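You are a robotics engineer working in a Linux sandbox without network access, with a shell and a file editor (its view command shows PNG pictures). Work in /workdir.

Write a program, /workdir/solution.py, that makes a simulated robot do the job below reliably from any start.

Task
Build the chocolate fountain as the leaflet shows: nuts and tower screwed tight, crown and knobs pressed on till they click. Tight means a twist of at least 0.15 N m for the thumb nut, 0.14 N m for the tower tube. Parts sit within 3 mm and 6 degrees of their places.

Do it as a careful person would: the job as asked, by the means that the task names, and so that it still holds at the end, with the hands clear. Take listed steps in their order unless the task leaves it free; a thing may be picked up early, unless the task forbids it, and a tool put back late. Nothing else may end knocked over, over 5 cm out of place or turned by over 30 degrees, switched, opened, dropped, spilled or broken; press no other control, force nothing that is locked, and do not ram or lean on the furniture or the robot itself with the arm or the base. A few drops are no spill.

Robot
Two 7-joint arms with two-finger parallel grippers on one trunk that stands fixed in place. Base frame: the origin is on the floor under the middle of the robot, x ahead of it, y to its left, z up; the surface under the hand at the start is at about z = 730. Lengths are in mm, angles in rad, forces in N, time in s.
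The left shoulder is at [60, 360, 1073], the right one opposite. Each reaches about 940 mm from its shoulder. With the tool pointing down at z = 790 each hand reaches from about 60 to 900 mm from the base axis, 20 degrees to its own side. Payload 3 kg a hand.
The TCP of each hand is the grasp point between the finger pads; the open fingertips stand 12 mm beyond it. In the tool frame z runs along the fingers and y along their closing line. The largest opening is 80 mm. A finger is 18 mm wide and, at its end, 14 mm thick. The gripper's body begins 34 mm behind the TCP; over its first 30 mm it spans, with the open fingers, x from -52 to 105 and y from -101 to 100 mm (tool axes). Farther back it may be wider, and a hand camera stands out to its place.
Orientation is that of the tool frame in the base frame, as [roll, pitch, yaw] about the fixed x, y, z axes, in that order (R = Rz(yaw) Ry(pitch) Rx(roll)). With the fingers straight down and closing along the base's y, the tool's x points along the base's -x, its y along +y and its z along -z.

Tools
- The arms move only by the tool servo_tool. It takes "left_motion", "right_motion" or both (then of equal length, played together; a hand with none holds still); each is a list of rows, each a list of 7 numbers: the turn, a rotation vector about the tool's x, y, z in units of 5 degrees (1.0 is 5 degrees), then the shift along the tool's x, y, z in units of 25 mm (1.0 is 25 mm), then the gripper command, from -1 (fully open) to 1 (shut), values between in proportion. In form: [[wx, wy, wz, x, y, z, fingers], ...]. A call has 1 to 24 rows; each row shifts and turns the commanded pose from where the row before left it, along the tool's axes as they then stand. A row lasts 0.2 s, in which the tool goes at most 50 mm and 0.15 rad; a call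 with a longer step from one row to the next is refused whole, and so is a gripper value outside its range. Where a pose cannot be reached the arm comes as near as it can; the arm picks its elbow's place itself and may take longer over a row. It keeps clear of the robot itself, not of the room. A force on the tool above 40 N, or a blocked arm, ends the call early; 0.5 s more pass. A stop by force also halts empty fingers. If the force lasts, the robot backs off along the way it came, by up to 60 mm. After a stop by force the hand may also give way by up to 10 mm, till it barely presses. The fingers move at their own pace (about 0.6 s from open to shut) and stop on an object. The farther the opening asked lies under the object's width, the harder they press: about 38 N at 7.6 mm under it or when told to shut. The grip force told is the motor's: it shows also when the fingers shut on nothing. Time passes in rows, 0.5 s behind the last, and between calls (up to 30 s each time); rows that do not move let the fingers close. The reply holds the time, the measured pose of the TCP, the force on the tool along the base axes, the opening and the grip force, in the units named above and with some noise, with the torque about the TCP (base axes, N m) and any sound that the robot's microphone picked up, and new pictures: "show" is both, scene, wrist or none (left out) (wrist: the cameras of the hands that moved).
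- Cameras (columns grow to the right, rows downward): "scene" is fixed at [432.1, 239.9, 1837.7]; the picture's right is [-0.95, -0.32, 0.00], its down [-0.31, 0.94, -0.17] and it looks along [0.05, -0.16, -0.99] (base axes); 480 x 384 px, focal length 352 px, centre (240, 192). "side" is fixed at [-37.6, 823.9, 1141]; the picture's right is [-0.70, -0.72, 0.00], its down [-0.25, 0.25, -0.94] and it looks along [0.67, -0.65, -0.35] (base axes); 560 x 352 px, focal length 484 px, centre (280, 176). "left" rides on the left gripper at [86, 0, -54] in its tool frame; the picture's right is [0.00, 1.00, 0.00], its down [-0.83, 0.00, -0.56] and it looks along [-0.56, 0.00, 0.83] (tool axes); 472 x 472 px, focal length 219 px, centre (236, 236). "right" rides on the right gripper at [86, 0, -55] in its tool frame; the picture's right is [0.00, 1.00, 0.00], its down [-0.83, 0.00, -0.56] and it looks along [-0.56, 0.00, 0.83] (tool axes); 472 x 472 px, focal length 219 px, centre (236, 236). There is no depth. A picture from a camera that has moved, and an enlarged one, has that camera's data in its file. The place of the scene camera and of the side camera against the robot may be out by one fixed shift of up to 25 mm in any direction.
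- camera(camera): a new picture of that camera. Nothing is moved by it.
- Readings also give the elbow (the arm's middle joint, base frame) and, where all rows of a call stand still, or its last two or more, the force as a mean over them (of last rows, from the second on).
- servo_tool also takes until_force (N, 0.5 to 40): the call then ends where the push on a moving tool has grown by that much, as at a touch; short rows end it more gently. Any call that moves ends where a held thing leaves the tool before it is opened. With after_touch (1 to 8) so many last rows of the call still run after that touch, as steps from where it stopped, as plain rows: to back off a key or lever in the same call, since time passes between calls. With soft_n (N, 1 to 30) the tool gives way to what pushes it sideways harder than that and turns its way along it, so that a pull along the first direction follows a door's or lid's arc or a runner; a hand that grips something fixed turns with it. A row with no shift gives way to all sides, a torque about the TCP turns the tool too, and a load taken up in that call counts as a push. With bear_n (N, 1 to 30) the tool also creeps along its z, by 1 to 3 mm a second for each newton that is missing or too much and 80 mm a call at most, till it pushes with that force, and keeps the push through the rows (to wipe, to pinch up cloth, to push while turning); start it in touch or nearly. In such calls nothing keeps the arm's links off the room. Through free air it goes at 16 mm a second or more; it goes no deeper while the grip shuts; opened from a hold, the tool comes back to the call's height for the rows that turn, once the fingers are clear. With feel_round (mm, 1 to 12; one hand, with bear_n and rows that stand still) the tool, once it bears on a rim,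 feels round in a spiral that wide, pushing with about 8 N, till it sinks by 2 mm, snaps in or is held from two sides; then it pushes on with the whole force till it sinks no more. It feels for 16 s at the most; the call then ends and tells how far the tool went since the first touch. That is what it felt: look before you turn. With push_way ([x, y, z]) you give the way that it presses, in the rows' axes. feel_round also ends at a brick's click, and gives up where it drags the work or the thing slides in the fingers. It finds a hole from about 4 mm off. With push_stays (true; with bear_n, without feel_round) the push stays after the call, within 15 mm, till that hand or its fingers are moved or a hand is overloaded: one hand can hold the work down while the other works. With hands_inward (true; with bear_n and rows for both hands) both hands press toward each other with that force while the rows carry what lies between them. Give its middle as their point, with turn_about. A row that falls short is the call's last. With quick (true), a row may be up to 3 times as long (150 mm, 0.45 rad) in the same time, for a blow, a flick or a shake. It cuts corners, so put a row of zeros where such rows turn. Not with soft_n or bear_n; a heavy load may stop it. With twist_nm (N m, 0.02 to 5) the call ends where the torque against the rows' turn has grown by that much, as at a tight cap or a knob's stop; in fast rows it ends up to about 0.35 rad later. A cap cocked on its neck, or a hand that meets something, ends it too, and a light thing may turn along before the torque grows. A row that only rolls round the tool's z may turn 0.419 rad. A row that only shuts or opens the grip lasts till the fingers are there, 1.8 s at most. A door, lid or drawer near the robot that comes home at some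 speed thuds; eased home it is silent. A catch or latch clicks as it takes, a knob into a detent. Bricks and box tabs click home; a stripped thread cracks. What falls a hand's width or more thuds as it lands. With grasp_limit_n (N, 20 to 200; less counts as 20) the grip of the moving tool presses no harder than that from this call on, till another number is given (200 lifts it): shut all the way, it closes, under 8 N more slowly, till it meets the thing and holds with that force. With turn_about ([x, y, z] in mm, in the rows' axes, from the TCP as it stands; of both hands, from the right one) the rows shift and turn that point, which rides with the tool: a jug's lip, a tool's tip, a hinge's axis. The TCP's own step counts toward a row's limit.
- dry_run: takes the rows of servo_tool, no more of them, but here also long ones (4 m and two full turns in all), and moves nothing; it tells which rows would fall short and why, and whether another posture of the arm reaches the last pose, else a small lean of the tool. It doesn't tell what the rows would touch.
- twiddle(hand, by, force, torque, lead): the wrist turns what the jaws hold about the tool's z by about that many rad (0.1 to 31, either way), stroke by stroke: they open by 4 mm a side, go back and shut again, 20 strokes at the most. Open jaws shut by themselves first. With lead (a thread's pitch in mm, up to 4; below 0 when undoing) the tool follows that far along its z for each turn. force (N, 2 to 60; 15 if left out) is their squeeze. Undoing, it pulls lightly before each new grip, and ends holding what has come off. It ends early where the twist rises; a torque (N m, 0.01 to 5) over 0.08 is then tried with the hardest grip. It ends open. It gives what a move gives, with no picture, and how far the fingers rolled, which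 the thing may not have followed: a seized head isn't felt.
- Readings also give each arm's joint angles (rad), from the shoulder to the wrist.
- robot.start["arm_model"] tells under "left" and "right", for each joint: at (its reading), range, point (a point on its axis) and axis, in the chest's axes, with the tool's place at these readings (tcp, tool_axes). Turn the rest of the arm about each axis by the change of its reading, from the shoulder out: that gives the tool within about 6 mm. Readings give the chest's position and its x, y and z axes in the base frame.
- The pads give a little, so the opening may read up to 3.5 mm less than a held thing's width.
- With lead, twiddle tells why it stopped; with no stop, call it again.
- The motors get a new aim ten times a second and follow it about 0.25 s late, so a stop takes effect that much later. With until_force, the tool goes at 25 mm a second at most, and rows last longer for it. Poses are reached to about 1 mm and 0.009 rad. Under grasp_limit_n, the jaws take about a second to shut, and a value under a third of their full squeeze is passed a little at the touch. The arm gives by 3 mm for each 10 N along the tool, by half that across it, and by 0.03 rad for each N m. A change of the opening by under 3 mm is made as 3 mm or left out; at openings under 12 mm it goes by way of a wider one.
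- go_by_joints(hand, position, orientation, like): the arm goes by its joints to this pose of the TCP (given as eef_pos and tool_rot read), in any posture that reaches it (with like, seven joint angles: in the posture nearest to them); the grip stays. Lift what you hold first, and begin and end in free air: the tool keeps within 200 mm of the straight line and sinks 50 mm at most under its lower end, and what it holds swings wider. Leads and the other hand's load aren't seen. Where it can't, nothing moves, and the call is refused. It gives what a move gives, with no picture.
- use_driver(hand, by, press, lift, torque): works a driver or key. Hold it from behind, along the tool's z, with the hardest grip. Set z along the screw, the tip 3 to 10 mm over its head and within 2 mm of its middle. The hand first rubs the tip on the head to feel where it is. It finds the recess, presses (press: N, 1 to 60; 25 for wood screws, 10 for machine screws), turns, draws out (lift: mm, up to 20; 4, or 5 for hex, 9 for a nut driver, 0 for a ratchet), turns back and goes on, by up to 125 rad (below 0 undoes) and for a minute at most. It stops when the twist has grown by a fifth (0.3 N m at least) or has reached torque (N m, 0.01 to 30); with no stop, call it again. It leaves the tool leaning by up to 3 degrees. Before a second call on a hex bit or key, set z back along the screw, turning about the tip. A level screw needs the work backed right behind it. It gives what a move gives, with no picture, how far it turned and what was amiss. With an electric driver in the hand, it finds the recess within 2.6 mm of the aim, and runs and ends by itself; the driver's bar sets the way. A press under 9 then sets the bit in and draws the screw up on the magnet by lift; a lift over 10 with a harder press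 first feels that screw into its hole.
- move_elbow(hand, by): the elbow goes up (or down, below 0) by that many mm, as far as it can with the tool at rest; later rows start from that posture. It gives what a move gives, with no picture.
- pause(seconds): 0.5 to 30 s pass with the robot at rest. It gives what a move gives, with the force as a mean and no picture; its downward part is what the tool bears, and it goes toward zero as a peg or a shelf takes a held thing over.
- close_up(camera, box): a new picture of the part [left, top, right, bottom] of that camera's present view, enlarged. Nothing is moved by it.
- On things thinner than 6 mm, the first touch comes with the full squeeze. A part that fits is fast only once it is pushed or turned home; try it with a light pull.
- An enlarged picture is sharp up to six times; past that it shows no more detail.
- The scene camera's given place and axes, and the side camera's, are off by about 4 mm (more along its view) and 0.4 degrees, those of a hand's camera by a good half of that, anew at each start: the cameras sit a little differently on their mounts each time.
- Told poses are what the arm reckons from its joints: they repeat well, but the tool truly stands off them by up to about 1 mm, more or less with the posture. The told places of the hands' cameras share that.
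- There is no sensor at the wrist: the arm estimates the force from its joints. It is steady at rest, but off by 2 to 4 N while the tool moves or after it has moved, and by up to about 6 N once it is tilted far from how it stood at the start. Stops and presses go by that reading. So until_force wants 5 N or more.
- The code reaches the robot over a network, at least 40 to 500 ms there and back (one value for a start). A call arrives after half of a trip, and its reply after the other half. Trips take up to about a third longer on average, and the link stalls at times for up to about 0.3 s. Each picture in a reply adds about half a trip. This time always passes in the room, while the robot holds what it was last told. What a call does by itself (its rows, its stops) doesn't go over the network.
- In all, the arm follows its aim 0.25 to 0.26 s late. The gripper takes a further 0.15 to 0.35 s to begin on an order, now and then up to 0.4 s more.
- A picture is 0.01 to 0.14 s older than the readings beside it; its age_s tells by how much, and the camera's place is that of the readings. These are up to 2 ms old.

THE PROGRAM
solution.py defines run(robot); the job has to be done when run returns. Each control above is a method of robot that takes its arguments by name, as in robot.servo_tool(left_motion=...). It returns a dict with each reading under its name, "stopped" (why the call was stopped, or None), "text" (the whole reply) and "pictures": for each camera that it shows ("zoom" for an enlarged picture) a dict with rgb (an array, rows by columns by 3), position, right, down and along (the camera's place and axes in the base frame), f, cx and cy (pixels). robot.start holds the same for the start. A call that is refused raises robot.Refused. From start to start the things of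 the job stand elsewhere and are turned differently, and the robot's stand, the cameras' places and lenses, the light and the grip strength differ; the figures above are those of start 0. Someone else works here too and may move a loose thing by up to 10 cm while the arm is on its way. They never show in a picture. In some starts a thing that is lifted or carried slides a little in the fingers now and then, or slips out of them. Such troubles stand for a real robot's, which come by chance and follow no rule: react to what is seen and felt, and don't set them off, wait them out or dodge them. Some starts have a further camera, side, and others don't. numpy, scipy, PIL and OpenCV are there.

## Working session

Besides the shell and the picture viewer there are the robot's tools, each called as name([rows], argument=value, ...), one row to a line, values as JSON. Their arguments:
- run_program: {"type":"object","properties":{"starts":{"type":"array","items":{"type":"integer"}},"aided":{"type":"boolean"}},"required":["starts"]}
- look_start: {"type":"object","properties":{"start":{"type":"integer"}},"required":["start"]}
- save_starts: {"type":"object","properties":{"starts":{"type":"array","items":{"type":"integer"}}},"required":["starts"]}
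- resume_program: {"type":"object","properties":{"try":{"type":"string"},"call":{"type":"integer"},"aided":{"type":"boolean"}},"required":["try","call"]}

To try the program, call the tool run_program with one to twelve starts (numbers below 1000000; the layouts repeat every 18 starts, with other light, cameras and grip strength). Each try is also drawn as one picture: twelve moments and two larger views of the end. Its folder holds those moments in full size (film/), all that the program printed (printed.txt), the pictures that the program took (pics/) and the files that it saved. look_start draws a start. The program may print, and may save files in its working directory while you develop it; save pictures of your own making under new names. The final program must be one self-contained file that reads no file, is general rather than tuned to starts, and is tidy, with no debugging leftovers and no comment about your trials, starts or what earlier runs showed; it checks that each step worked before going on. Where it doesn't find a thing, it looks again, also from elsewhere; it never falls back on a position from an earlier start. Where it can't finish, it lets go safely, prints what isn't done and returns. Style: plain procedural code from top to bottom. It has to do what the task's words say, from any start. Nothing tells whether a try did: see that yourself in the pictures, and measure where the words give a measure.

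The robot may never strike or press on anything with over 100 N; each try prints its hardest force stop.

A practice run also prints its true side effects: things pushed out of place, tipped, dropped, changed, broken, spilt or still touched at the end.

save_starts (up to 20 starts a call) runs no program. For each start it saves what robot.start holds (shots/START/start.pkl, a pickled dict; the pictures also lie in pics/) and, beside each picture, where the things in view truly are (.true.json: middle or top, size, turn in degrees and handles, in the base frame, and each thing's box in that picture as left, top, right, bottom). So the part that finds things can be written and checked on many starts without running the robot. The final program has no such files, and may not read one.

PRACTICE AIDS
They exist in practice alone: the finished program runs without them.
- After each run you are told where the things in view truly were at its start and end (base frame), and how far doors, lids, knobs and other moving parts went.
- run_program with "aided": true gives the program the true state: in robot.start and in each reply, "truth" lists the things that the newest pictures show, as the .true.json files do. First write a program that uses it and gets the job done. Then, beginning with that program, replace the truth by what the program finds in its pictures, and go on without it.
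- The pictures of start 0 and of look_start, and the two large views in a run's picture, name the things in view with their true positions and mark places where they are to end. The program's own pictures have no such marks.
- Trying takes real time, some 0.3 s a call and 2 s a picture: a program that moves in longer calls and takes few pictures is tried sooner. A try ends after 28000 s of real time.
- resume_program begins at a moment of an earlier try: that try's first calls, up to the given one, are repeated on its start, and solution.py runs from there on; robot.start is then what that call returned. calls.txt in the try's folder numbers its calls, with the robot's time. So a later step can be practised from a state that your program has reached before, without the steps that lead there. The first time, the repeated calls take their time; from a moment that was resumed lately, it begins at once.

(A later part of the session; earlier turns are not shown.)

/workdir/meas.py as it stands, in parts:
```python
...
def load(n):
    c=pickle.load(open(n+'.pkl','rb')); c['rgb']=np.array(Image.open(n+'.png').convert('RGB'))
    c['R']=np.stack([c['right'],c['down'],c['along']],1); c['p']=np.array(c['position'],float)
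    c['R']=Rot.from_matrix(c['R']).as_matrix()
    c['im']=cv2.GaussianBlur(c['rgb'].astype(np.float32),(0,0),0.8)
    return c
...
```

```bash
cd /workdir; ls -la . src runs | head -100; cat lib0.py; cat src/00_head.py src/20_vision.py
```

```text
.:
total 80
drwxr-xr-x  8 agent agent 4096 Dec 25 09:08 .
drwxr-xr-x 22 root  root  4096 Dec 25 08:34 ..
-rw-r--r--  1 agent agent 2106 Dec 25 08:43 lib0.py
-rw-r--r--  1 agent agent 1676 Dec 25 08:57 m1.py
-rw-r--r--  1 agent agent 1577 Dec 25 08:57 m2.py
-rw-r--r--  1 agent agent 2207 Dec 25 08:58 m3.py
-rw-r--r--  1 agent agent 2999 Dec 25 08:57 meas.py
-rw-r--r--  1 agent agent  702 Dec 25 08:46 mos.py
-rw-r--r--  1 agent agent  293 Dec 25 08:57 mount0.pkl
-rw-r--r--  1 agent agent  293 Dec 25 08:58 mount1.pkl
drwxr-xr-x  2 agent agent 4096 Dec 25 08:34 pics
drwxr-xr-x 15 agent agent 4096 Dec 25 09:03 runs
drwxr-xr-x 24 agent agent 4096 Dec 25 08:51 shots
-rw-r--r--  1 agent agent 2772 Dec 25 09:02 solution.py
drwxr-xr-x  2 agent agent 4096 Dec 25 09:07 src
drwxr-xr-x  3 agent agent 4096 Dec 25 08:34 start0
-rw-r--r--  1 agent agent 3092 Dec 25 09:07 t1.py
-rw-r--r--  1 agent agent 3394 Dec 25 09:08 t2.py
drwxr-xr-x  2 agent agent 4096 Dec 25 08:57 v

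runs:
total 60
drwxr-xr-x 15 agent agent 4096 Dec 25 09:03 .
drwxr-xr-x  8 agent agent 4096 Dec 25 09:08 ..
drwxr-xr-x  4 agent agent 4096 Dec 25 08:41 002_start0
drwxr-xr-x  4 agent agent 4096 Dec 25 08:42 003_start0
drwxr-xr-x  4 agent agent 4096 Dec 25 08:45 004_start0
drwxr-xr-x  4 agent agent 4096 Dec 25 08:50 005_start0
drwxr-xr-x  4 agent agent 4096 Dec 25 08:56 007_start0
drwxr-xr-x  4 agent agent 4096 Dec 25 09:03 008_start1
drwxr-xr-x  4 agent agent 4096 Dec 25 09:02 008_start11
drwxr-xr-x  4 agent agent 4096 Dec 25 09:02 008_start13
drwxr-xr-x  4 agent agent 4096 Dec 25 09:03 008_start16
drwxr-xr-x  4 agent agent 4096 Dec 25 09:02 008_start2
drwxr-xr-x  4 agent agent 4096 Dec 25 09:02 008_start4
drwxr-xr-x  4 agent agent 4096 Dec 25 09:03 008_start7
drwxr-xr-x  4 agent agent 4096 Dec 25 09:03 008_start9

src:
total 24
drwxr-xr-x 2 agent agent 4096 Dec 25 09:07 .
drwxr-xr-x 8 agent agent 4096 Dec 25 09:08 ..
-rw-r--r-- 1 agent agent  403 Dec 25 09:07 00_head.py
-rw-r--r-- 1 agent agent 8366 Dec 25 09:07 20_vision.py
import numpy as np, cv2, time
from scipy.spatial.transform import Rotation as Rot
from PIL import Image
DOWN=np.diag([-1.,1,-1])
def Rz(a): return Rot.from_euler('z',a).as_matrix()
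def Ry(a): return Rot.from_euler('y',a).as_matrix()
def Rx(a): return Rot.from_euler('x',a).as_matrix()
class S: pass
def pose(r,h):
    return np.array(r[h+'_eef_pos'],float), Rot.from_euler('xyz',r[h+'_tool_rot']).as_matrix()
def rows_to(p0,R0,p1,R1,g,step=40,astep=0.13):
    rv=Rot.from_matrix(R0.T@R1).as_rotvec()
    n=int(max(1,np.ceil(np.linalg.norm(p1-p0)/step),np.ceil(np.linalg.norm(rv)/astep)))
    rows=[];R=R0
    for i in range(n):
        d=R.T@((p1-p0)/n)
        rows.append(list(np.degrees(rv/n)/5)+list(d/25)+[g])
        R=R@Rot.from_rotvec(rv/n).as_matrix()
    return rows
def move(robot,h,p1,R1,g=-1,**kw):
    p0,R0=pose(S.last,h)
    rows=rows_to(p0,R0,np.array(p1,float),R1,g)
    for i in range(0,len(rows),24):
        S.last=robot.servo_tool(**{h+'_motion':rows[i:i+24]},**kw)
    p,R=pose(S.last,h)
    print('move',h,np.round(p1,1),'err',np.round(p-p1,1),np.round(Rot.from_matrix(R1.T@R).as_rotvec(),3),S.last['stopped'],S.last['t'])
    return S.last
def save(r,name):
    for k,p in r['pictures'].items():
        Image.fromarray(p['rgb']).save(f'{name}.png')
        print(name,k,p['rgb'].shape,{a:b for a,b in p.items() if a!='rgb'})
CAMP=np.array([86,0,-54.5]); 
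def project(p,X):
    d=np.asarray(X,float)-p['position']
    z=d@p['along']
    return np.stack([p['cx']+p['f']*(d@p['right'])/z,p['cy']+p['f']*(d@p['down'])/z],-1)
def camnow(h):
    p,R=pose(S.last,h)
    return dict(position=p+R@CAMP,right=R@[0,1,0],down=R@[-0.8275,0,-0.5615],along=R@[-0.5615,0,0.8275],f=219.4,cx=236,cy=236)
def zoom(robot,h,X,rad,name):
    c=camnow(h); u=project(c,X); z=(np.asarray(X)-c['position'])@c['along']
    w=max(39.5,rad*219.4/z)
    u=np.clip(u,w,472-w)
    r=robot.close_up(camera=h,box=[u[0]-w,u[1]-w,u[0]+w,u[1]+w])
    p=r['pictures']['zoom']
    Image.fromarray(p['rgb']).save(name+'.png')
    import pickle; pickle.dump({k:v for k,v in p.items() if k!='rgb'},open(name+'.pkl','wb'))
"""Build the chocolate fountain as its leaflet shows. Lengths are in mm, in the robot's base frame."""
import cv2
import numpy as np
from scipy.spatial.transform import Rotation

HANDS = ("left", "right")
UP = np.array([0.0, 0.0, 1.0])
MOUNT = {hand: np.zeros(6) for hand in HANDS}


def turn(vector):
    return Rotation.from_rotvec(vector).as_matrix()


def spin(angle):
    return turn(UP * angle)


# ---------------------------------------------------------------- pictures

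def camera_from(picture, hand):
    """A picture with its camera's place, put right by what is known of the mount."""
    told = np.column_stack([picture["right"], picture["down"], picture["along"]])
    camera = {"rgb": picture["rgb"].astype(np.float32), "f": picture["f"], "hand": hand,
              "centre": np.array([picture["cx"], picture["cy"]], float),
              "told": (np.array(picture["position"], float), Rotation.from_matrix(told).as_matrix())}
    return remounted(camera, MOUNT[hand])


def remounted(camera, mount):
    at, axes = camera["told"]
    return dict(camera, at=at + axes @ mount[:3], axes=axes @ turn(mount[3:]))


def project(camera, points):
    local = (points - camera["at"]) @ camera["axes"]
    return local[..., :2] / np.maximum(local[..., 2:], 1.0) * camera["f"] + camera["centre"]


def sample(image, pixels):
    pixels = (pixels - 0.5).astype(np.float32)
    return cv2.remap(image, pixels[..., 0], pixels[..., 1], cv2.INTER_LINEAR, borderMode=cv2.BORDER_REPLICATE)


def in_picture(camera, pixels):
    return np.all((pixels > 2) & (pixels < np.array(camera["rgb"].shape[1::-1]) - 2), axis=-1)


def behind_fingers(camera, points):
    """Which points the camera's own fingers or palm hide."""
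    at, axes, opening = camera["tool"]
    eye = (camera["at"] - at) @ axes
    ray = (points - at) @ axes - eye
    ray = np.where(abs(ray) < 1e-6, 1e-6, ray)
    half = opening / 2
    boxes = [((-24, -104, -115), (24, 104, -36))]
    for side in (-1, 1):
        for z0, z1, inner, outer in ((-12, 11, -0.5, 15.5), (-24, -12, 7, 23), (-37, -24, 7, 28)):
            ys = sorted((side * (half + inner), side * (half + outer)))
            boxes.append(((-11, ys[0], z0), (11, ys[1], z1)))
    hidden = np.zeros(points.shape[:-1], bool)
    for low, high in boxes:
        a, b = (np.array(low) - eye) / ray, (np.array(high) - eye) / ray
        enter, leave = np.minimum(a, b).max(-1), np.maximum(a, b).min(-1)
        hidden |= (enter < leave) & (enter < 1) & (leave > 0)
    return hidden


def overhead(camera, middle, half, step):
    """The picture redrawn as if the camera looked straight down, at `step` mm a pixel, with its edges."""
    size = np.ceil(2 * np.broadcast_to(half, 2) / step).astype(int)
    xs, ys = (middle[k] + (np.arange(size[k]) + 0.5 - size[k] / 2) * step for k in (0, 1))
    grid = np.stack(np.broadcast_arrays(xs[:, None], ys[None, :], middle[2]), -1)
    pixels = project(camera, grid)
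    shrink = step * camera["f"] / np.linalg.norm(middle - camera["at"])
    rgb = sample(cv2.GaussianBlur(camera["rgb"], (0, 0), max(0.5, 0.4 * shrink)), pixels)
    seen = in_picture(camera, pixels) & ~behind_fingers(camera, grid)
    light = cv2.GaussianBlur(np.log(rgb + 25), (0, 0), 0.7)
    gx, gy = cv2.Sobel(light, -1, 0, 1, scale=0.125), cv2.Sobel(light, -1, 1, 0, scale=0.125)
    cos2, sin2 = (gx * gx - gy * gy).sum(2), 2 * (gx * gy).sum(2)
    power, angle = np.hypot(cos2, sin2), np.arctan2(sin2, cos2) / 2
    index = np.stack(np.meshgrid(np.arange(size[1]), np.arange(size[0])), -1) + 0.5
    across = np.stack([np.sin(angle), np.cos(angle)], -1)
    ridge = seen & (power >= sample(power, index + across)) & (power >= sample(power, index - across))
    weight = ridge / (power + 0.025 ** 2)
    edges = cv2.GaussianBlur(np.stack([cos2 * weight, sin2 * weight], -1).astype(np.float32), (0, 0), 0.9) * 2.4
    return {"rgb": rgb, "seen": seen, "edges": edges, "xs": xs, "ys": ys, "z": middle[2], "step": step, "at": camera["at"]}


def gather(view, image, point, xs, ys):
    """The values of an overhead image at `point`, shifted by each of xs (rows) and ys (columns)."""
    at = view["at"]
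    scale = (at[2] - view["z"]) / (at[2] - point[2])
    picks, inside = [], []
    for k, (shifts, line) in enumerate(((xs, view["xs"]), (ys, view["ys"]))):
        index = np.rint((at[k] + (shifts + point[k] - at[k]) * scale - line[0]) / view["step"]).astype(int)
        picks.append(np.clip(index, 0, len(line) - 1))
        inside.append(index == picks[-1])
    values = image[picks[0]][:, picks[1]].astype(np.float32)
    values[~inside[0]] = 0
    values[:, ~inside[1]] = 0
    return values


def outline(rings, spacing=1.5, most=72):
    """Points and tangents of level circles (x, y, z, radius)."""
    points, tangents = [], []
    for x, y, z, radius in rings:
        count = int(np.clip(2 * np.pi * radius / spacing, 16, most))
        angles = (np.arange(count) + 0.37) * 2 * np.pi / count
        out = np.column_stack([np.cos(angles), np.sin(angles), np.zeros(count)])
        points.append(out * radius + (x, y, z))
        tangents.append(np.cross(UP, out))
    return np.vstack(points), np.vstack(tangents)


def edge_score(view, points, tangents, xs, ys):
    """How well the outline lies on edges, from 0 to 1, for each shift."""
    total = np.zeros((len(xs), len(ys)), np.float32)
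    for point, tangent in zip(points, tangents):
        double = 2 * np.arctan2(tangent[1], tangent[0])
        total -= gather(view, view["edges"], point, xs, ys) @ np.float32([np.cos(double), np.sin(double)])
    return total / len(points)


def nearest_edges(camera, points, tangents, reach):
    """For each outline point the nearest clear edge within `reach` mm: its pixel, its normal, and if there is one."""
    if "light" not in camera:
        camera["light"] = cv2.GaussianBlur(np.sqrt(camera["rgb"] + 10), (0, 0), 1.0)
    pixels = project(camera, points)
    along = project(camera, points + 0.1 * tangents) - pixels
    along /= np.linalg.norm(along, axis=1, keepdims=True) + 1e-9
    normals = along[:, ::-1] * (1, -1)
    depth = (points - camera["at"]) @ camera["axes"][:, 2]
    span = max(2.0, reach * camera["f"] / np.median(depth))
    steps = np.arange(-np.ceil(span) - 1, np.ceil(span) + 1.1, 0.5)
    line = pixels[:, None] + steps[None, :, None] * normals[:, None]
    profile = sum(sample(camera["light"], line + k * along[:, None]) for k in (-1, 0, 1)) / 3
    slope = np.linalg.norm(profile[:, 2:] - profile[:, :-2], axis=2)
    steps = steps[1:-1]
    middle = slope[:, 1:-1]
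    peaks = (middle >= slope[:, :-2]) & (middle > slope[:, 2:])
    merit = peaks * np.minimum(middle, 0.5 * slope.max(1, keepdims=True)) * np.exp(-0.7 * (steps[1:-1] / span) ** 2)
    best, row = merit.argmax(1) + 1, np.arange(len(points))
    before, top, after = slope[row, best - 1], slope[row, best], slope[row, best + 1]
    offset = steps[best] + 0.25 * (before - after) / np.minimum(before - 2 * top + after, -1e-6)
    seen = in_picture(camera, pixels) & ~behind_fingers(camera, points)
    found = seen & (merit.max(1) > 0) & (top > 0.15)
    return pixels + normals * offset[:, None], normals, found, seen


def refine(scene, guess, spread, reaches=(1.0, 0.7, 0.5, 0.4)):
    """Fit numbers so that the outlines which scene(numbers) gives lie on the pictures' edges.

    scene returns (camera, points, tangents) for each picture; `spread` tells how far each number may be off.
    Returns the numbers and the share of the visible outline that then lies on an edge."""
    guess, spread = np.array(guess, float), np.array(spread, float)
    change = np.zeros(len(guess))
    for reach in reaches:
        edges = [nearest_edges(*part, reach) for part in scene(guess + change * spread)]

        def misses(change):
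            return np.concatenate([((project(camera, points) - at) * normals).sum(1)[found]
                                   for (camera, points, _), (at, normals, found, _)
                                   in zip(scene(guess + change * spread), edges)])

        for _ in range(3):
            miss = misses(change)
            if len(miss) < 12:
                return guess, 0.0
            slopes = np.column_stack([(misses(change + 1e-3 * unit) - miss) * 1e3 for unit in np.eye(len(guess))])
            weights = 1 / (1 + (miss / max(0.4, 1.5 * np.median(abs(miss)))) ** 2) ** 2
            normal = slopes.T @ (slopes * weights[:, None]) + 4 * np.eye(len(guess))
            change -= np.linalg.solve(normal, slopes.T @ (weights * miss) + 4 * change)
    seen = sum(part[3].sum() for part in edges)
    return guess + change * spread, float((abs(misses(change)) < 1.0).sum() / max(seen, 1))


def placed(shape, at, axes):
    return shape[0] @ axes.T + at, shape[1] @ axes.T
```

```bash
cd /workdir; cat t1.py; cat t2.py; cat solution.py; cat mos.py
```

```text
import pickle,time
exec(open('src/00_head.py').read()+open('src/20_vision.py').read())
from PIL import Image
MOUNT.update(pickle.load(open('mount1.pkl','rb')))
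def ld(n,h):
    p=pickle.load(open(n+'.pkl','rb')); p['rgb']=np.array(Image.open(n+'.png').convert('RGB'))
    c=camera_from(p,h); A=c['told'][1]
    R=A@np.array([[0,1,0],[-0.8275,0,-0.5615],[-0.5615,0,0.8275]])
    c['tool']=(c['told'][0]-R@[86,0,-54.5],R,80); return c
def three(R,z,r): return [(R*np.cos(a),R*np.sin(a),z,r) for a in (0,2.0944,-2.0944)]
def show(items,out,cols=4,size=472):
    L=[]
    for c,P in items:
        im=cv2.resize(c['rgb'][...,::-1].astype(np.uint8),None,fx=2,fy=2)
        for q in project(c,P)*2:
            if abs(q).max()<3000: cv2.circle(im,(int(q[0]),int(q[1])),2,(0,255,0),-1)
        L.append(cv2.resize(im,(size,size),interpolation=cv2.INTER_AREA))
    while len(L)%cols: L.append(L[0]*0)
    cv2.imwrite(out,np.vstack([np.hstack(L[i:i+cols]) for i in range(0,len(L),cols)]))
if __name__=='__main__':
  parts={
  'seal':('left',808,211,[(13,9),(8.4,9)],[]),
  'sleeve':('left',581,494,[(21.5,14),(19,14)],[]),
  'foot':('left',747,308,[(21.5,23),(19,23)],[(3,4),(8.3,4)]),
  'large':('left',717,490,[(21.5,27),(18,27),(60,2)],[]),
  'medium':('right',731,-229,[(21.5,25),(18,25),(49,2)],[]),
  'small':('right',483,-222,[(21.5,23),(18,23),(38,2),(33,8.7)],[]),
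  'crown':('right',447,-18,[(26,30),(23,30),(17.7,18),(14,18)],[]),
  'nut':('left',482,239,[(12.5,29)],[]),
  'knob':('right',490,59,[(12.5,17)],[]),
  'basin':('left',546,359,[(88,32),(85,32),(77.5,10),(68,3),(8,3)],[(3.5,3)]),
  }
  items=[]
  for n,(h,x,y,cs,off) in parts.items():
    C=[ld(f'runs/004_start0/{n}_{k}',h) for k in ('top','obl')]
    t=time.time()
    v=overhead(C[0],np.array([x,y,731+cs[0][1]]),max(c[0] for c in cs)+40,0.5)
    xs,ys=x+np.arange(-20,20,.5),y+np.arange(-20,20,.5)
    P,T=outline([(0,0,z,r) for r,z in cs],most=40)
    s=edge_score(v,P+[0,0,731],T,xs,ys); i,j=np.unravel_index(s.argmax(),s.shape); x,y=xs[i],ys[j]; yaw=0
    if off:
        P,T=outline([q for r,z in off for q in three(44,z,r)])
        A=np.radians(np.arange(0,120,1.)); sc=[edge_score(v,*placed((P,T),[x,y,731],spin(a)),np.zeros(1),np.zeros(1))[0,0] for a in A]; yaw=A[np.argmax(sc)]; print('yaw',np.degrees(yaw),max(sc))
    allc=cs+off
    def scene(q):
        rings=[(0,0,z+q[7+2*k],r+q[6+2*k]) for k,(r,z) in enumerate(cs)]+[w for k,(r,z) in enumerate(off) for w in three(44+q[5],z+q[7+2*(k+len(cs))],r+q[6+2*(k+len(cs))])]
        sh=outline(rings,spacing=1e-3)
        return [(c,*placed(sh,q[:3]+[0,q[4]*k,0],spin(q[3]))) for k,c in enumerate(C)]
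    q,f=refine(scene,[x,y,731,yaw,0,0]+[0]*2*len(allc),[2,2,2,.02,.5,1e-4]+[1e-4]*2*len(allc),(2,1.5,1,.7,.5))
    q,f2=refine(scene,q,[2,2,1e-4,.02,.5,1]+[1]*2*len(allc))
    print(n,round(s.max(),2),q[:6].round(2),round(f,2),round(f2,2),[(round(r+q[6+2*k],2).item(),round(z+q[7+2*k],2).item()) for k,(r,z) in enumerate(allc)],round(time.time()-t,1))
    if n in('seal','sleeve','foot','basin'): items+=[(c,P) for c,P,T in scene(q)]
  show(items,'v/a.png',4,400)
from t1 import *
import json,glob
from scipy import ndimage
for h in HANDS: MOUNT[h][:]=0
def truth(s):
    th={}
    for f in glob.glob(f'shots/{s%18}/pics/*.true.json'):
        for t in json.load(open(f))['things']: th[(t['name'],tuple(t['centre']))]=t
    return list(th.values())
def survey_cam(s,h):
    T=pickle.load(open(f'runs/008_start{s}/survey.pkl','rb'))[h]
    p=dict(T[0],rgb=np.vstack([np.hstack([T[0]['rgb'],T[1]['rgb']]),np.hstack([T[2]['rgb'],T[3]['rgb']])]))
    c=camera_from(p,h); A=c['told'][1]
    R=A@np.array([[0,1,0],[-0.8275,0,-0.5615],[-0.5615,0,0.8275]])
    c['tool']=(c['told'][0]-R@[86,0,-54.5],R,80); return c
K={'seal':('shaft seal',[(13.1,9),(8.6,9)],(10.8,9),13),
'sleeve':('spacer sleeve',[(21.5,14),(19.1,14)],(20.3,14),22),
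'foot':('tower foot',[(21.5,23),(19.1,23)],(20.3,23),22),
'large':('large tier',[(21.5,27),(17.9,27),(60,2)],(42,9),60),
'medium':('medium tier',[(21.5,25),(17.9,25),(49,2)],(35,9),49),
'small':('small tier',[(21.5,23),(17.9,23),(38,2),(33,8.6)],(27,11),38),
'crown':('crown',[(26,30),(22.9,30),(14,18)],(24.5,30),26),
'nut':('thumb nut',[(12.5,29)],(7,30),13),
'heat':('heat knob',[(12.5,17)],(7,18),13),
'basin':('fountain basin',[(88,32),(85,32),(68,3),(8.1,3)],(55,3),88),
'base':('fountain base',[(70,50)],(58,50),80)}
def feat(rgb):
    l=np.log(rgb+8); return np.stack([l[...,0]-l[...,1],l[...,1]-l[...,2],l[...,1]],-1)
if __name__=='__main__':
  res={k:[] for k in K}; fal={k:[] for k in K}
  for s in (1,2,4,7,9,11,13,16):
    tr=truth(s)
    for h,y0 in (('left',290),('right',-230)):
        c=survey_cam(s,h); t=time.time()
        v=overhead(c,np.array([660,y0,745.]),(420,400),1.0)
        xs,ys=np.arange(280,1000,1.5),y0+np.arange(-330,330,1.5)
        F=feat(v['rgb']); w=(F[...,0]>0.2)&(F[...,0]<0.6)&(F[...,1]>0.35)&v['seen']; wood=np.median(F[w],0)
        print(s,h,wood.round(2),end=' ')
        for k,(nm,cs,pr,rad) in K.items():
            P,T=outline([(0,0,z+730,r) for r,z in cs],most=24)
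            sc=edge_score(v,P,T,xs,ys)
            pk=np.argwhere((sc==ndimage.maximum_filter(sc,15))&(sc>0.3))
            pos=[np.array(t['centre'][:2]) for t in tr if t['name']==nm or (k=='nut' and t['name']=='heat knob') or (k=='heat' and t['name']=='thumb nut')]
            for i,j in pk:
                X=np.array([xs[i],ys[j],730])
                col=np.median(feat(sample(c['rgb'],project(c,outline([(0,0,pr[1],pr[0])])[0]+X)[None]))[0],0)
                sur=feat(sample(c['rgb'],project(c,outline([(0,0,0,rad+22)])[0]+X)[None]))[0]
                isw=(abs(sur[:,0]-wood[0])<0.17)&(sur[:,1]>wood[1]-0.28)
                L=np.median(sur[isw,2]) if isw.any() else wood[2]
                rec=[s,sc[i,j],col[0]-wood[0],col[1]-wood[1],col[2]-L,isw.mean(),X[0],X[1]]
                d=[np.linalg.norm(X[:2]-p) for p in pos]; tol={'foot':16,'base':38}.get(k,9)
                if min(d)<tol:
                    if k not in('nut','heat') or any(t['name']==nm and np.linalg.norm(X[:2]-t['centre'][:2])<9 for t in tr): res[k].append(rec)
                elif isw.mean()>0.3: fal[k].append(rec)
    print(round(time.time()-t,1))
  np.set_printoptions(precision=2,suppress=True,linewidth=200)
  for k in K:
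    a=np.array(res[k]); print(k,len(a),'min',a.min(0)[1:6],'max',a.max(0)[1:6],'scores',np.sort(a[:,1])[:6])
    f=np.array(fal[k])
    if len(f): print(f[np.argsort(-f[:,1])[:(12 if k=='nut' else 3)]])
import numpy as np, cv2, time
from scipy.spatial.transform import Rotation as Rot
from PIL import Image
DOWN=np.diag([-1.,1,-1])
def Rz(a): return Rot.from_euler('z',a).as_matrix()
def Ry(a): return Rot.from_euler('y',a).as_matrix()
def Rx(a): return Rot.from_euler('x',a).as_matrix()
class S: pass
def pose(r,h):
    return np.array(r[h+'_eef_pos'],float), Rot.from_euler('xyz',r[h+'_tool_rot']).as_matrix()
def rows_to(p0,R0,p1,R1,g,step=40,astep=0.13):
    rv=Rot.from_matrix(R0.T@R1).as_rotvec()
    n=int(max(1,np.ceil(np.linalg.norm(p1-p0)/step),np.ceil(np.linalg.norm(rv)/astep)))
    rows=[];R=R0
    for i in range(n):
        d=R.T@((p1-p0)/n)
        rows.append(list(np.degrees(rv/n)/5)+list(d/25)+[g])
        R=R@Rot.from_rotvec(rv/n).as_matrix()
    return rows
def move(robot,h,p1,R1,g=-1,**kw):
    p0,R0=pose(S.last,h)
    rows=rows_to(p0,R0,np.array(p1,float),R1,g)
    for i in range(0,len(rows),24):
        S.last=robot.servo_tool(**{h+'_motion':rows[i:i+24]},**kw)
    p,R=pose(S.last,h)
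    print('move',h,np.round(p1,1),'err',np.round(p-p1,1),np.round(Rot.from_matrix(R1.T@R).as_rotvec(),3),S.last['stopped'],S.last['t'])
    return S.last
def save(r,name):
    for k,p in r['pictures'].items():
        Image.fromarray(p['rgb']).save(f'{name}.png')
        print(name,k,p['rgb'].shape,{a:b for a,b in p.items() if a!='rgb'})
CAMP=np.array([86,0,-54.5]); 
def project(p,X):
    d=np.asarray(X,float)-p['position']
    z=d@p['along']
    return np.stack([p['cx']+p['f']*(d@p['right'])/z,p['cy']+p['f']*(d@p['down'])/z],-1)
def camnow(h):
    p,R=pose(S.last,h)
    return dict(position=p+R@CAMP,right=R@[0,1,0],down=R@[-0.8275,0,-0.5615],along=R@[-0.5615,0,0.8275],f=219.4,cx=236,cy=236)
def zoom(robot,h,X,rad,name):
    c=camnow(h); u=project(c,X); z=(np.asarray(X)-c['position'])@c['along']
    w=max(39.5,rad*219.4/z)
    u=np.clip(u,w,472-w)
    r=robot.close_up(camera=h,box=[u[0]-w,u[1]-w,u[0]+w,u[1]+w])
    p=r['pictures']['zoom']
    Image.fromarray(p['rgb']).save(name+'.png')
    import pickle; pickle.dump({k:v for k,v in p.items() if k!='rgb'},open(name+'.pkl','wb'))
import pickle
def run(robot):
    S.last=robot.start
    R=Ry(0.15)@DOWN
    rows={}
    for h,y in (('left',290),('right',-230)):
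        p0,R0=pose(S.last,h); p1=np.array([500,y,1230])-R@CAMP
        rv=Rot.from_matrix(R0.T@R).as_rotvec(); n=8; Q=R0; rows[h+'_motion']=[]
        for i in range(n):
            rows[h+'_motion'].append(list(np.degrees(rv/n)/5)+list(Q.T@(p1-p0)/n/25)+[-1]); Q=Q@Rot.from_rotvec(rv/n).as_matrix()
    robot.servo_tool(**rows)
    out={}
    for h in ('left','right'):
        out[h]=[robot.close_up(camera=h,box=[x,y,x+170,y+170])['pictures']['zoom'] for y in (0,170) for x in (66,236)]
    pickle.dump(out,open('survey.pkl','wb'))
import sys
from PIL import Image, ImageDraw
def mos(files,out,cols=3,size=None,rot=False):
    ims=[Image.open(f).convert('RGB') for f in files]
    if rot: ims=[i.rotate(180) for i in ims]
    if size: ims=[i.resize((size,int(size*i.size[1]/i.size[0])),Image.LANCZOS) for i in ims]
    w=max(i.size[0] for i in ims);h=max(i.size[1] for i in ims)
    M=Image.new('RGB',(w*cols,h*((len(ims)+cols-1)//cols)))
    for k,(i,f) in enumerate(zip(ims,files)):
        M.paste(i,((k%cols)*w,(k//cols)*h)); ImageDraw.Draw(M).text(((k%cols)*w+3,(k//cols)*h+3),f.split('/')[-1],fill=(255,255,0))
    M.save(out)
if __name__=='__main__':
    mos(sys.argv[4:],sys.argv[1],int(sys.argv[2]),int(sys.argv[3]) or None)
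```

View /workdir/start0/pics/000_scene.png

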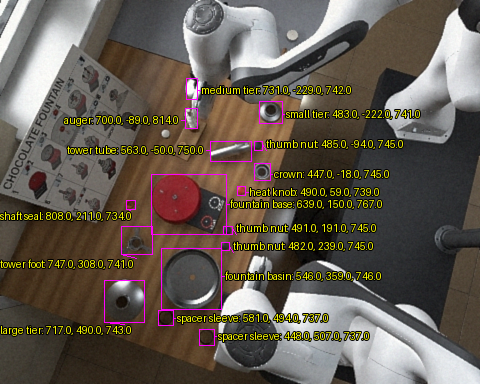

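```bash
cd /workdir; ls runs/004_start0/*.png | tr '\n' ' '; cd runs/004_start0; python3 ../../mos.py ../../v/a.png 4 380 tube_*.png auger_*.png foot_*.png nut_*.png; cd ../..; python3 - <<'E'
import json,glob
th={}
for f in glob.glob('shots/0/pics/*.true.json'):
    for t in json.load(open(f))['things']: th[(t['name'],tuple(t['centre']))]=t
for t in th.values(): print({k:v for k,v in t.items() if k!='box'})
E
```

```text
runs/004_start0/auger_obl.png runs/004_start0/auger_side.png runs/004_start0/auger_top.png runs/004_start0/basetop_obl.png runs/004_start0/basetop_side.png runs/004_start0/basetop_top.png runs/004_start0/basin_obl.png runs/004_start0/basin_side.png runs/004_start0/basin_top.png runs/004_start0/crown_obl.png runs/004_start0/crown_side.png runs/004_start0/crown_top.png runs/004_start0/film.png runs/004_start0/foot_obl.png runs/004_start0/foot_side.png runs/004_start0/foot_top.png runs/004_start0/knob_obl.png runs/004_start0/knob_side.png runs/004_start0/knob_top.png runs/004_start0/large_obl.png runs/004_start0/large_side.png runs/004_start0/large_top.png runs/004_start0/medium_obl.png runs/004_start0/medium_side.png runs/004_start0/medium_top.png runs/004_start0/nut_obl.png runs/004_start0/nut_side.png runs/004_start0/nut_top.png runs/004_start0/panel_obl.png runs/004_start0/panel_side.png runs/004_start0/panel_top.png runs/004_start0/seal_obl.png runs/004_start0/seal_side.png runs/004_start0/seal_top.png runs/004_start0/sleeve_obl.png runs/004_start0/sleeve_side.png runs/004_start0/sleeve_top.png runs/004_start0/small_obl.png runs/004_start0/small_side.png runs/004_start0/small_top.png runs/004_start0/tube_obl.png runs/004_start0/tube_side.png runs/004_start0/tube_top.png {'name': 'fountain base', 'centre': [639.0, 150.0, 767.0], 'size': [160.0, 222.0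, 75.0], 'yaw': -93.0, 'tilt': 0, 'foot_top_z': [730.0, 805.0]}
{'name': 'fountain basin', 'centre': [546.0, 359.0, 746.0], 'size': [176.0, 173.0, 32.0], 'yaw': -90.0, 'tilt': 0, 'foot_top_z': [730.0, 762.0]}
{'name': 'shaft seal', 'centre': [808.0, 211.0, 734.0], 'size': [26.0, 26.0, 9.0], 'yaw': -132.0, 'tilt': 0, 'foot_top_z': [730.0, 739.0]}
{'name': 'tower foot', 'centre': [747.0, 308.0, 741.0], 'size': [94.0, 84.0, 23.0], 'yaw': -159.0, 'tilt': 0, 'foot_top_z': [730.0, 753.0]}
{'name': 'auger', 'centre': [700.0, -89.0, 814.0], 'size': [25.0, 25.0, 143.0], 'yaw': -97.0, 'tilt': 0, 'foot_top_z': [742.0, 885.0]}
{'name': 'large tier', 'centre': [717.0, 490.0, 743.0], 'size': [120.0, 117.0, 27.0], 'yaw': -103.0, 'tilt': 0, 'foot_top_z': [730.0, 757.0]}
{'name': 'spacer sleeve', 'centre': [448.0, 507.0, 737.0], 'size': [43.0, 43.0, 14.0], 'yaw': 115.0, 'tilt': 0, 'foot_top_z': [730.0, 744.0]}
{'name': 'medium tier', 'centre': [731.0, -229.0, 742.0], 'size': [98.0, 96.0, 25.0], 'yaw': 170.0, 'tilt': 0, 'foot_top_z': [730.0, 755.0]}
{'name': 'spacer sleeve', 'centre': [581.0, 494.0, 737.0], 'size': [43.0, 43.0, 14.0], 'yaw': 118.0, 'tilt': 0, 'foot_top_z': [730.0, 744.0]}
{'name': 'small tier', 'centre': [483.0, -222.0, 741.0], 'size': [76.0, 74.0, 23.0], 'yaw': 45.0, 'tilt': 0, 'foot_top_z': [730.0, 753.0]}
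{'name': 'thumb nut', 'centre': [491.0, 191.0, 745.0], 'size': [25.0, 25.0, 30.0], 'yaw': 139.0, 'tilt': 0, 'foot_top_z': [730.0, 760.0]}
{'name': 'thumb nut', 'centre': [482.0, 239.0, 745.0], 'size': [25.0, 25.0, 30.0], 'yaw': 177.0, 'tilt': 0, 'foot_top_z': [730.0, 760.0]}
{'name': 'thumb nut', 'centre': [485.0, -94.0, 745.0], 'size': [25.0, 25.0, 30.0], 'yaw': 112.0, 'tilt': 0, 'foot_top_z': [730.0, 760.0]}
{'name': 'tower tube', 'centre': [563.0, -50.0, 750.0], 'size': [43.0, 43.0, 124.0], 'yaw': 117.0, 'tilt': 93, 'foot_top_z': [719.0, 782.0]}
{'name': 'crown', 'centre': [447.0, -18.0, 745.0], 'size': [52.0, 52.0, 30.0], 'yaw': -8.0, 'tilt': 0, 'foot_top_z': [730.0, 760.0]}
{'name': 'heat knob', 'centre': [490.0, 59.0, 739.0], 'size': [25.0, 25.0, 18.0], 'yaw': 150.0, 'tilt': 0, 'foot_top_z': [730.0, 748.0]}
```

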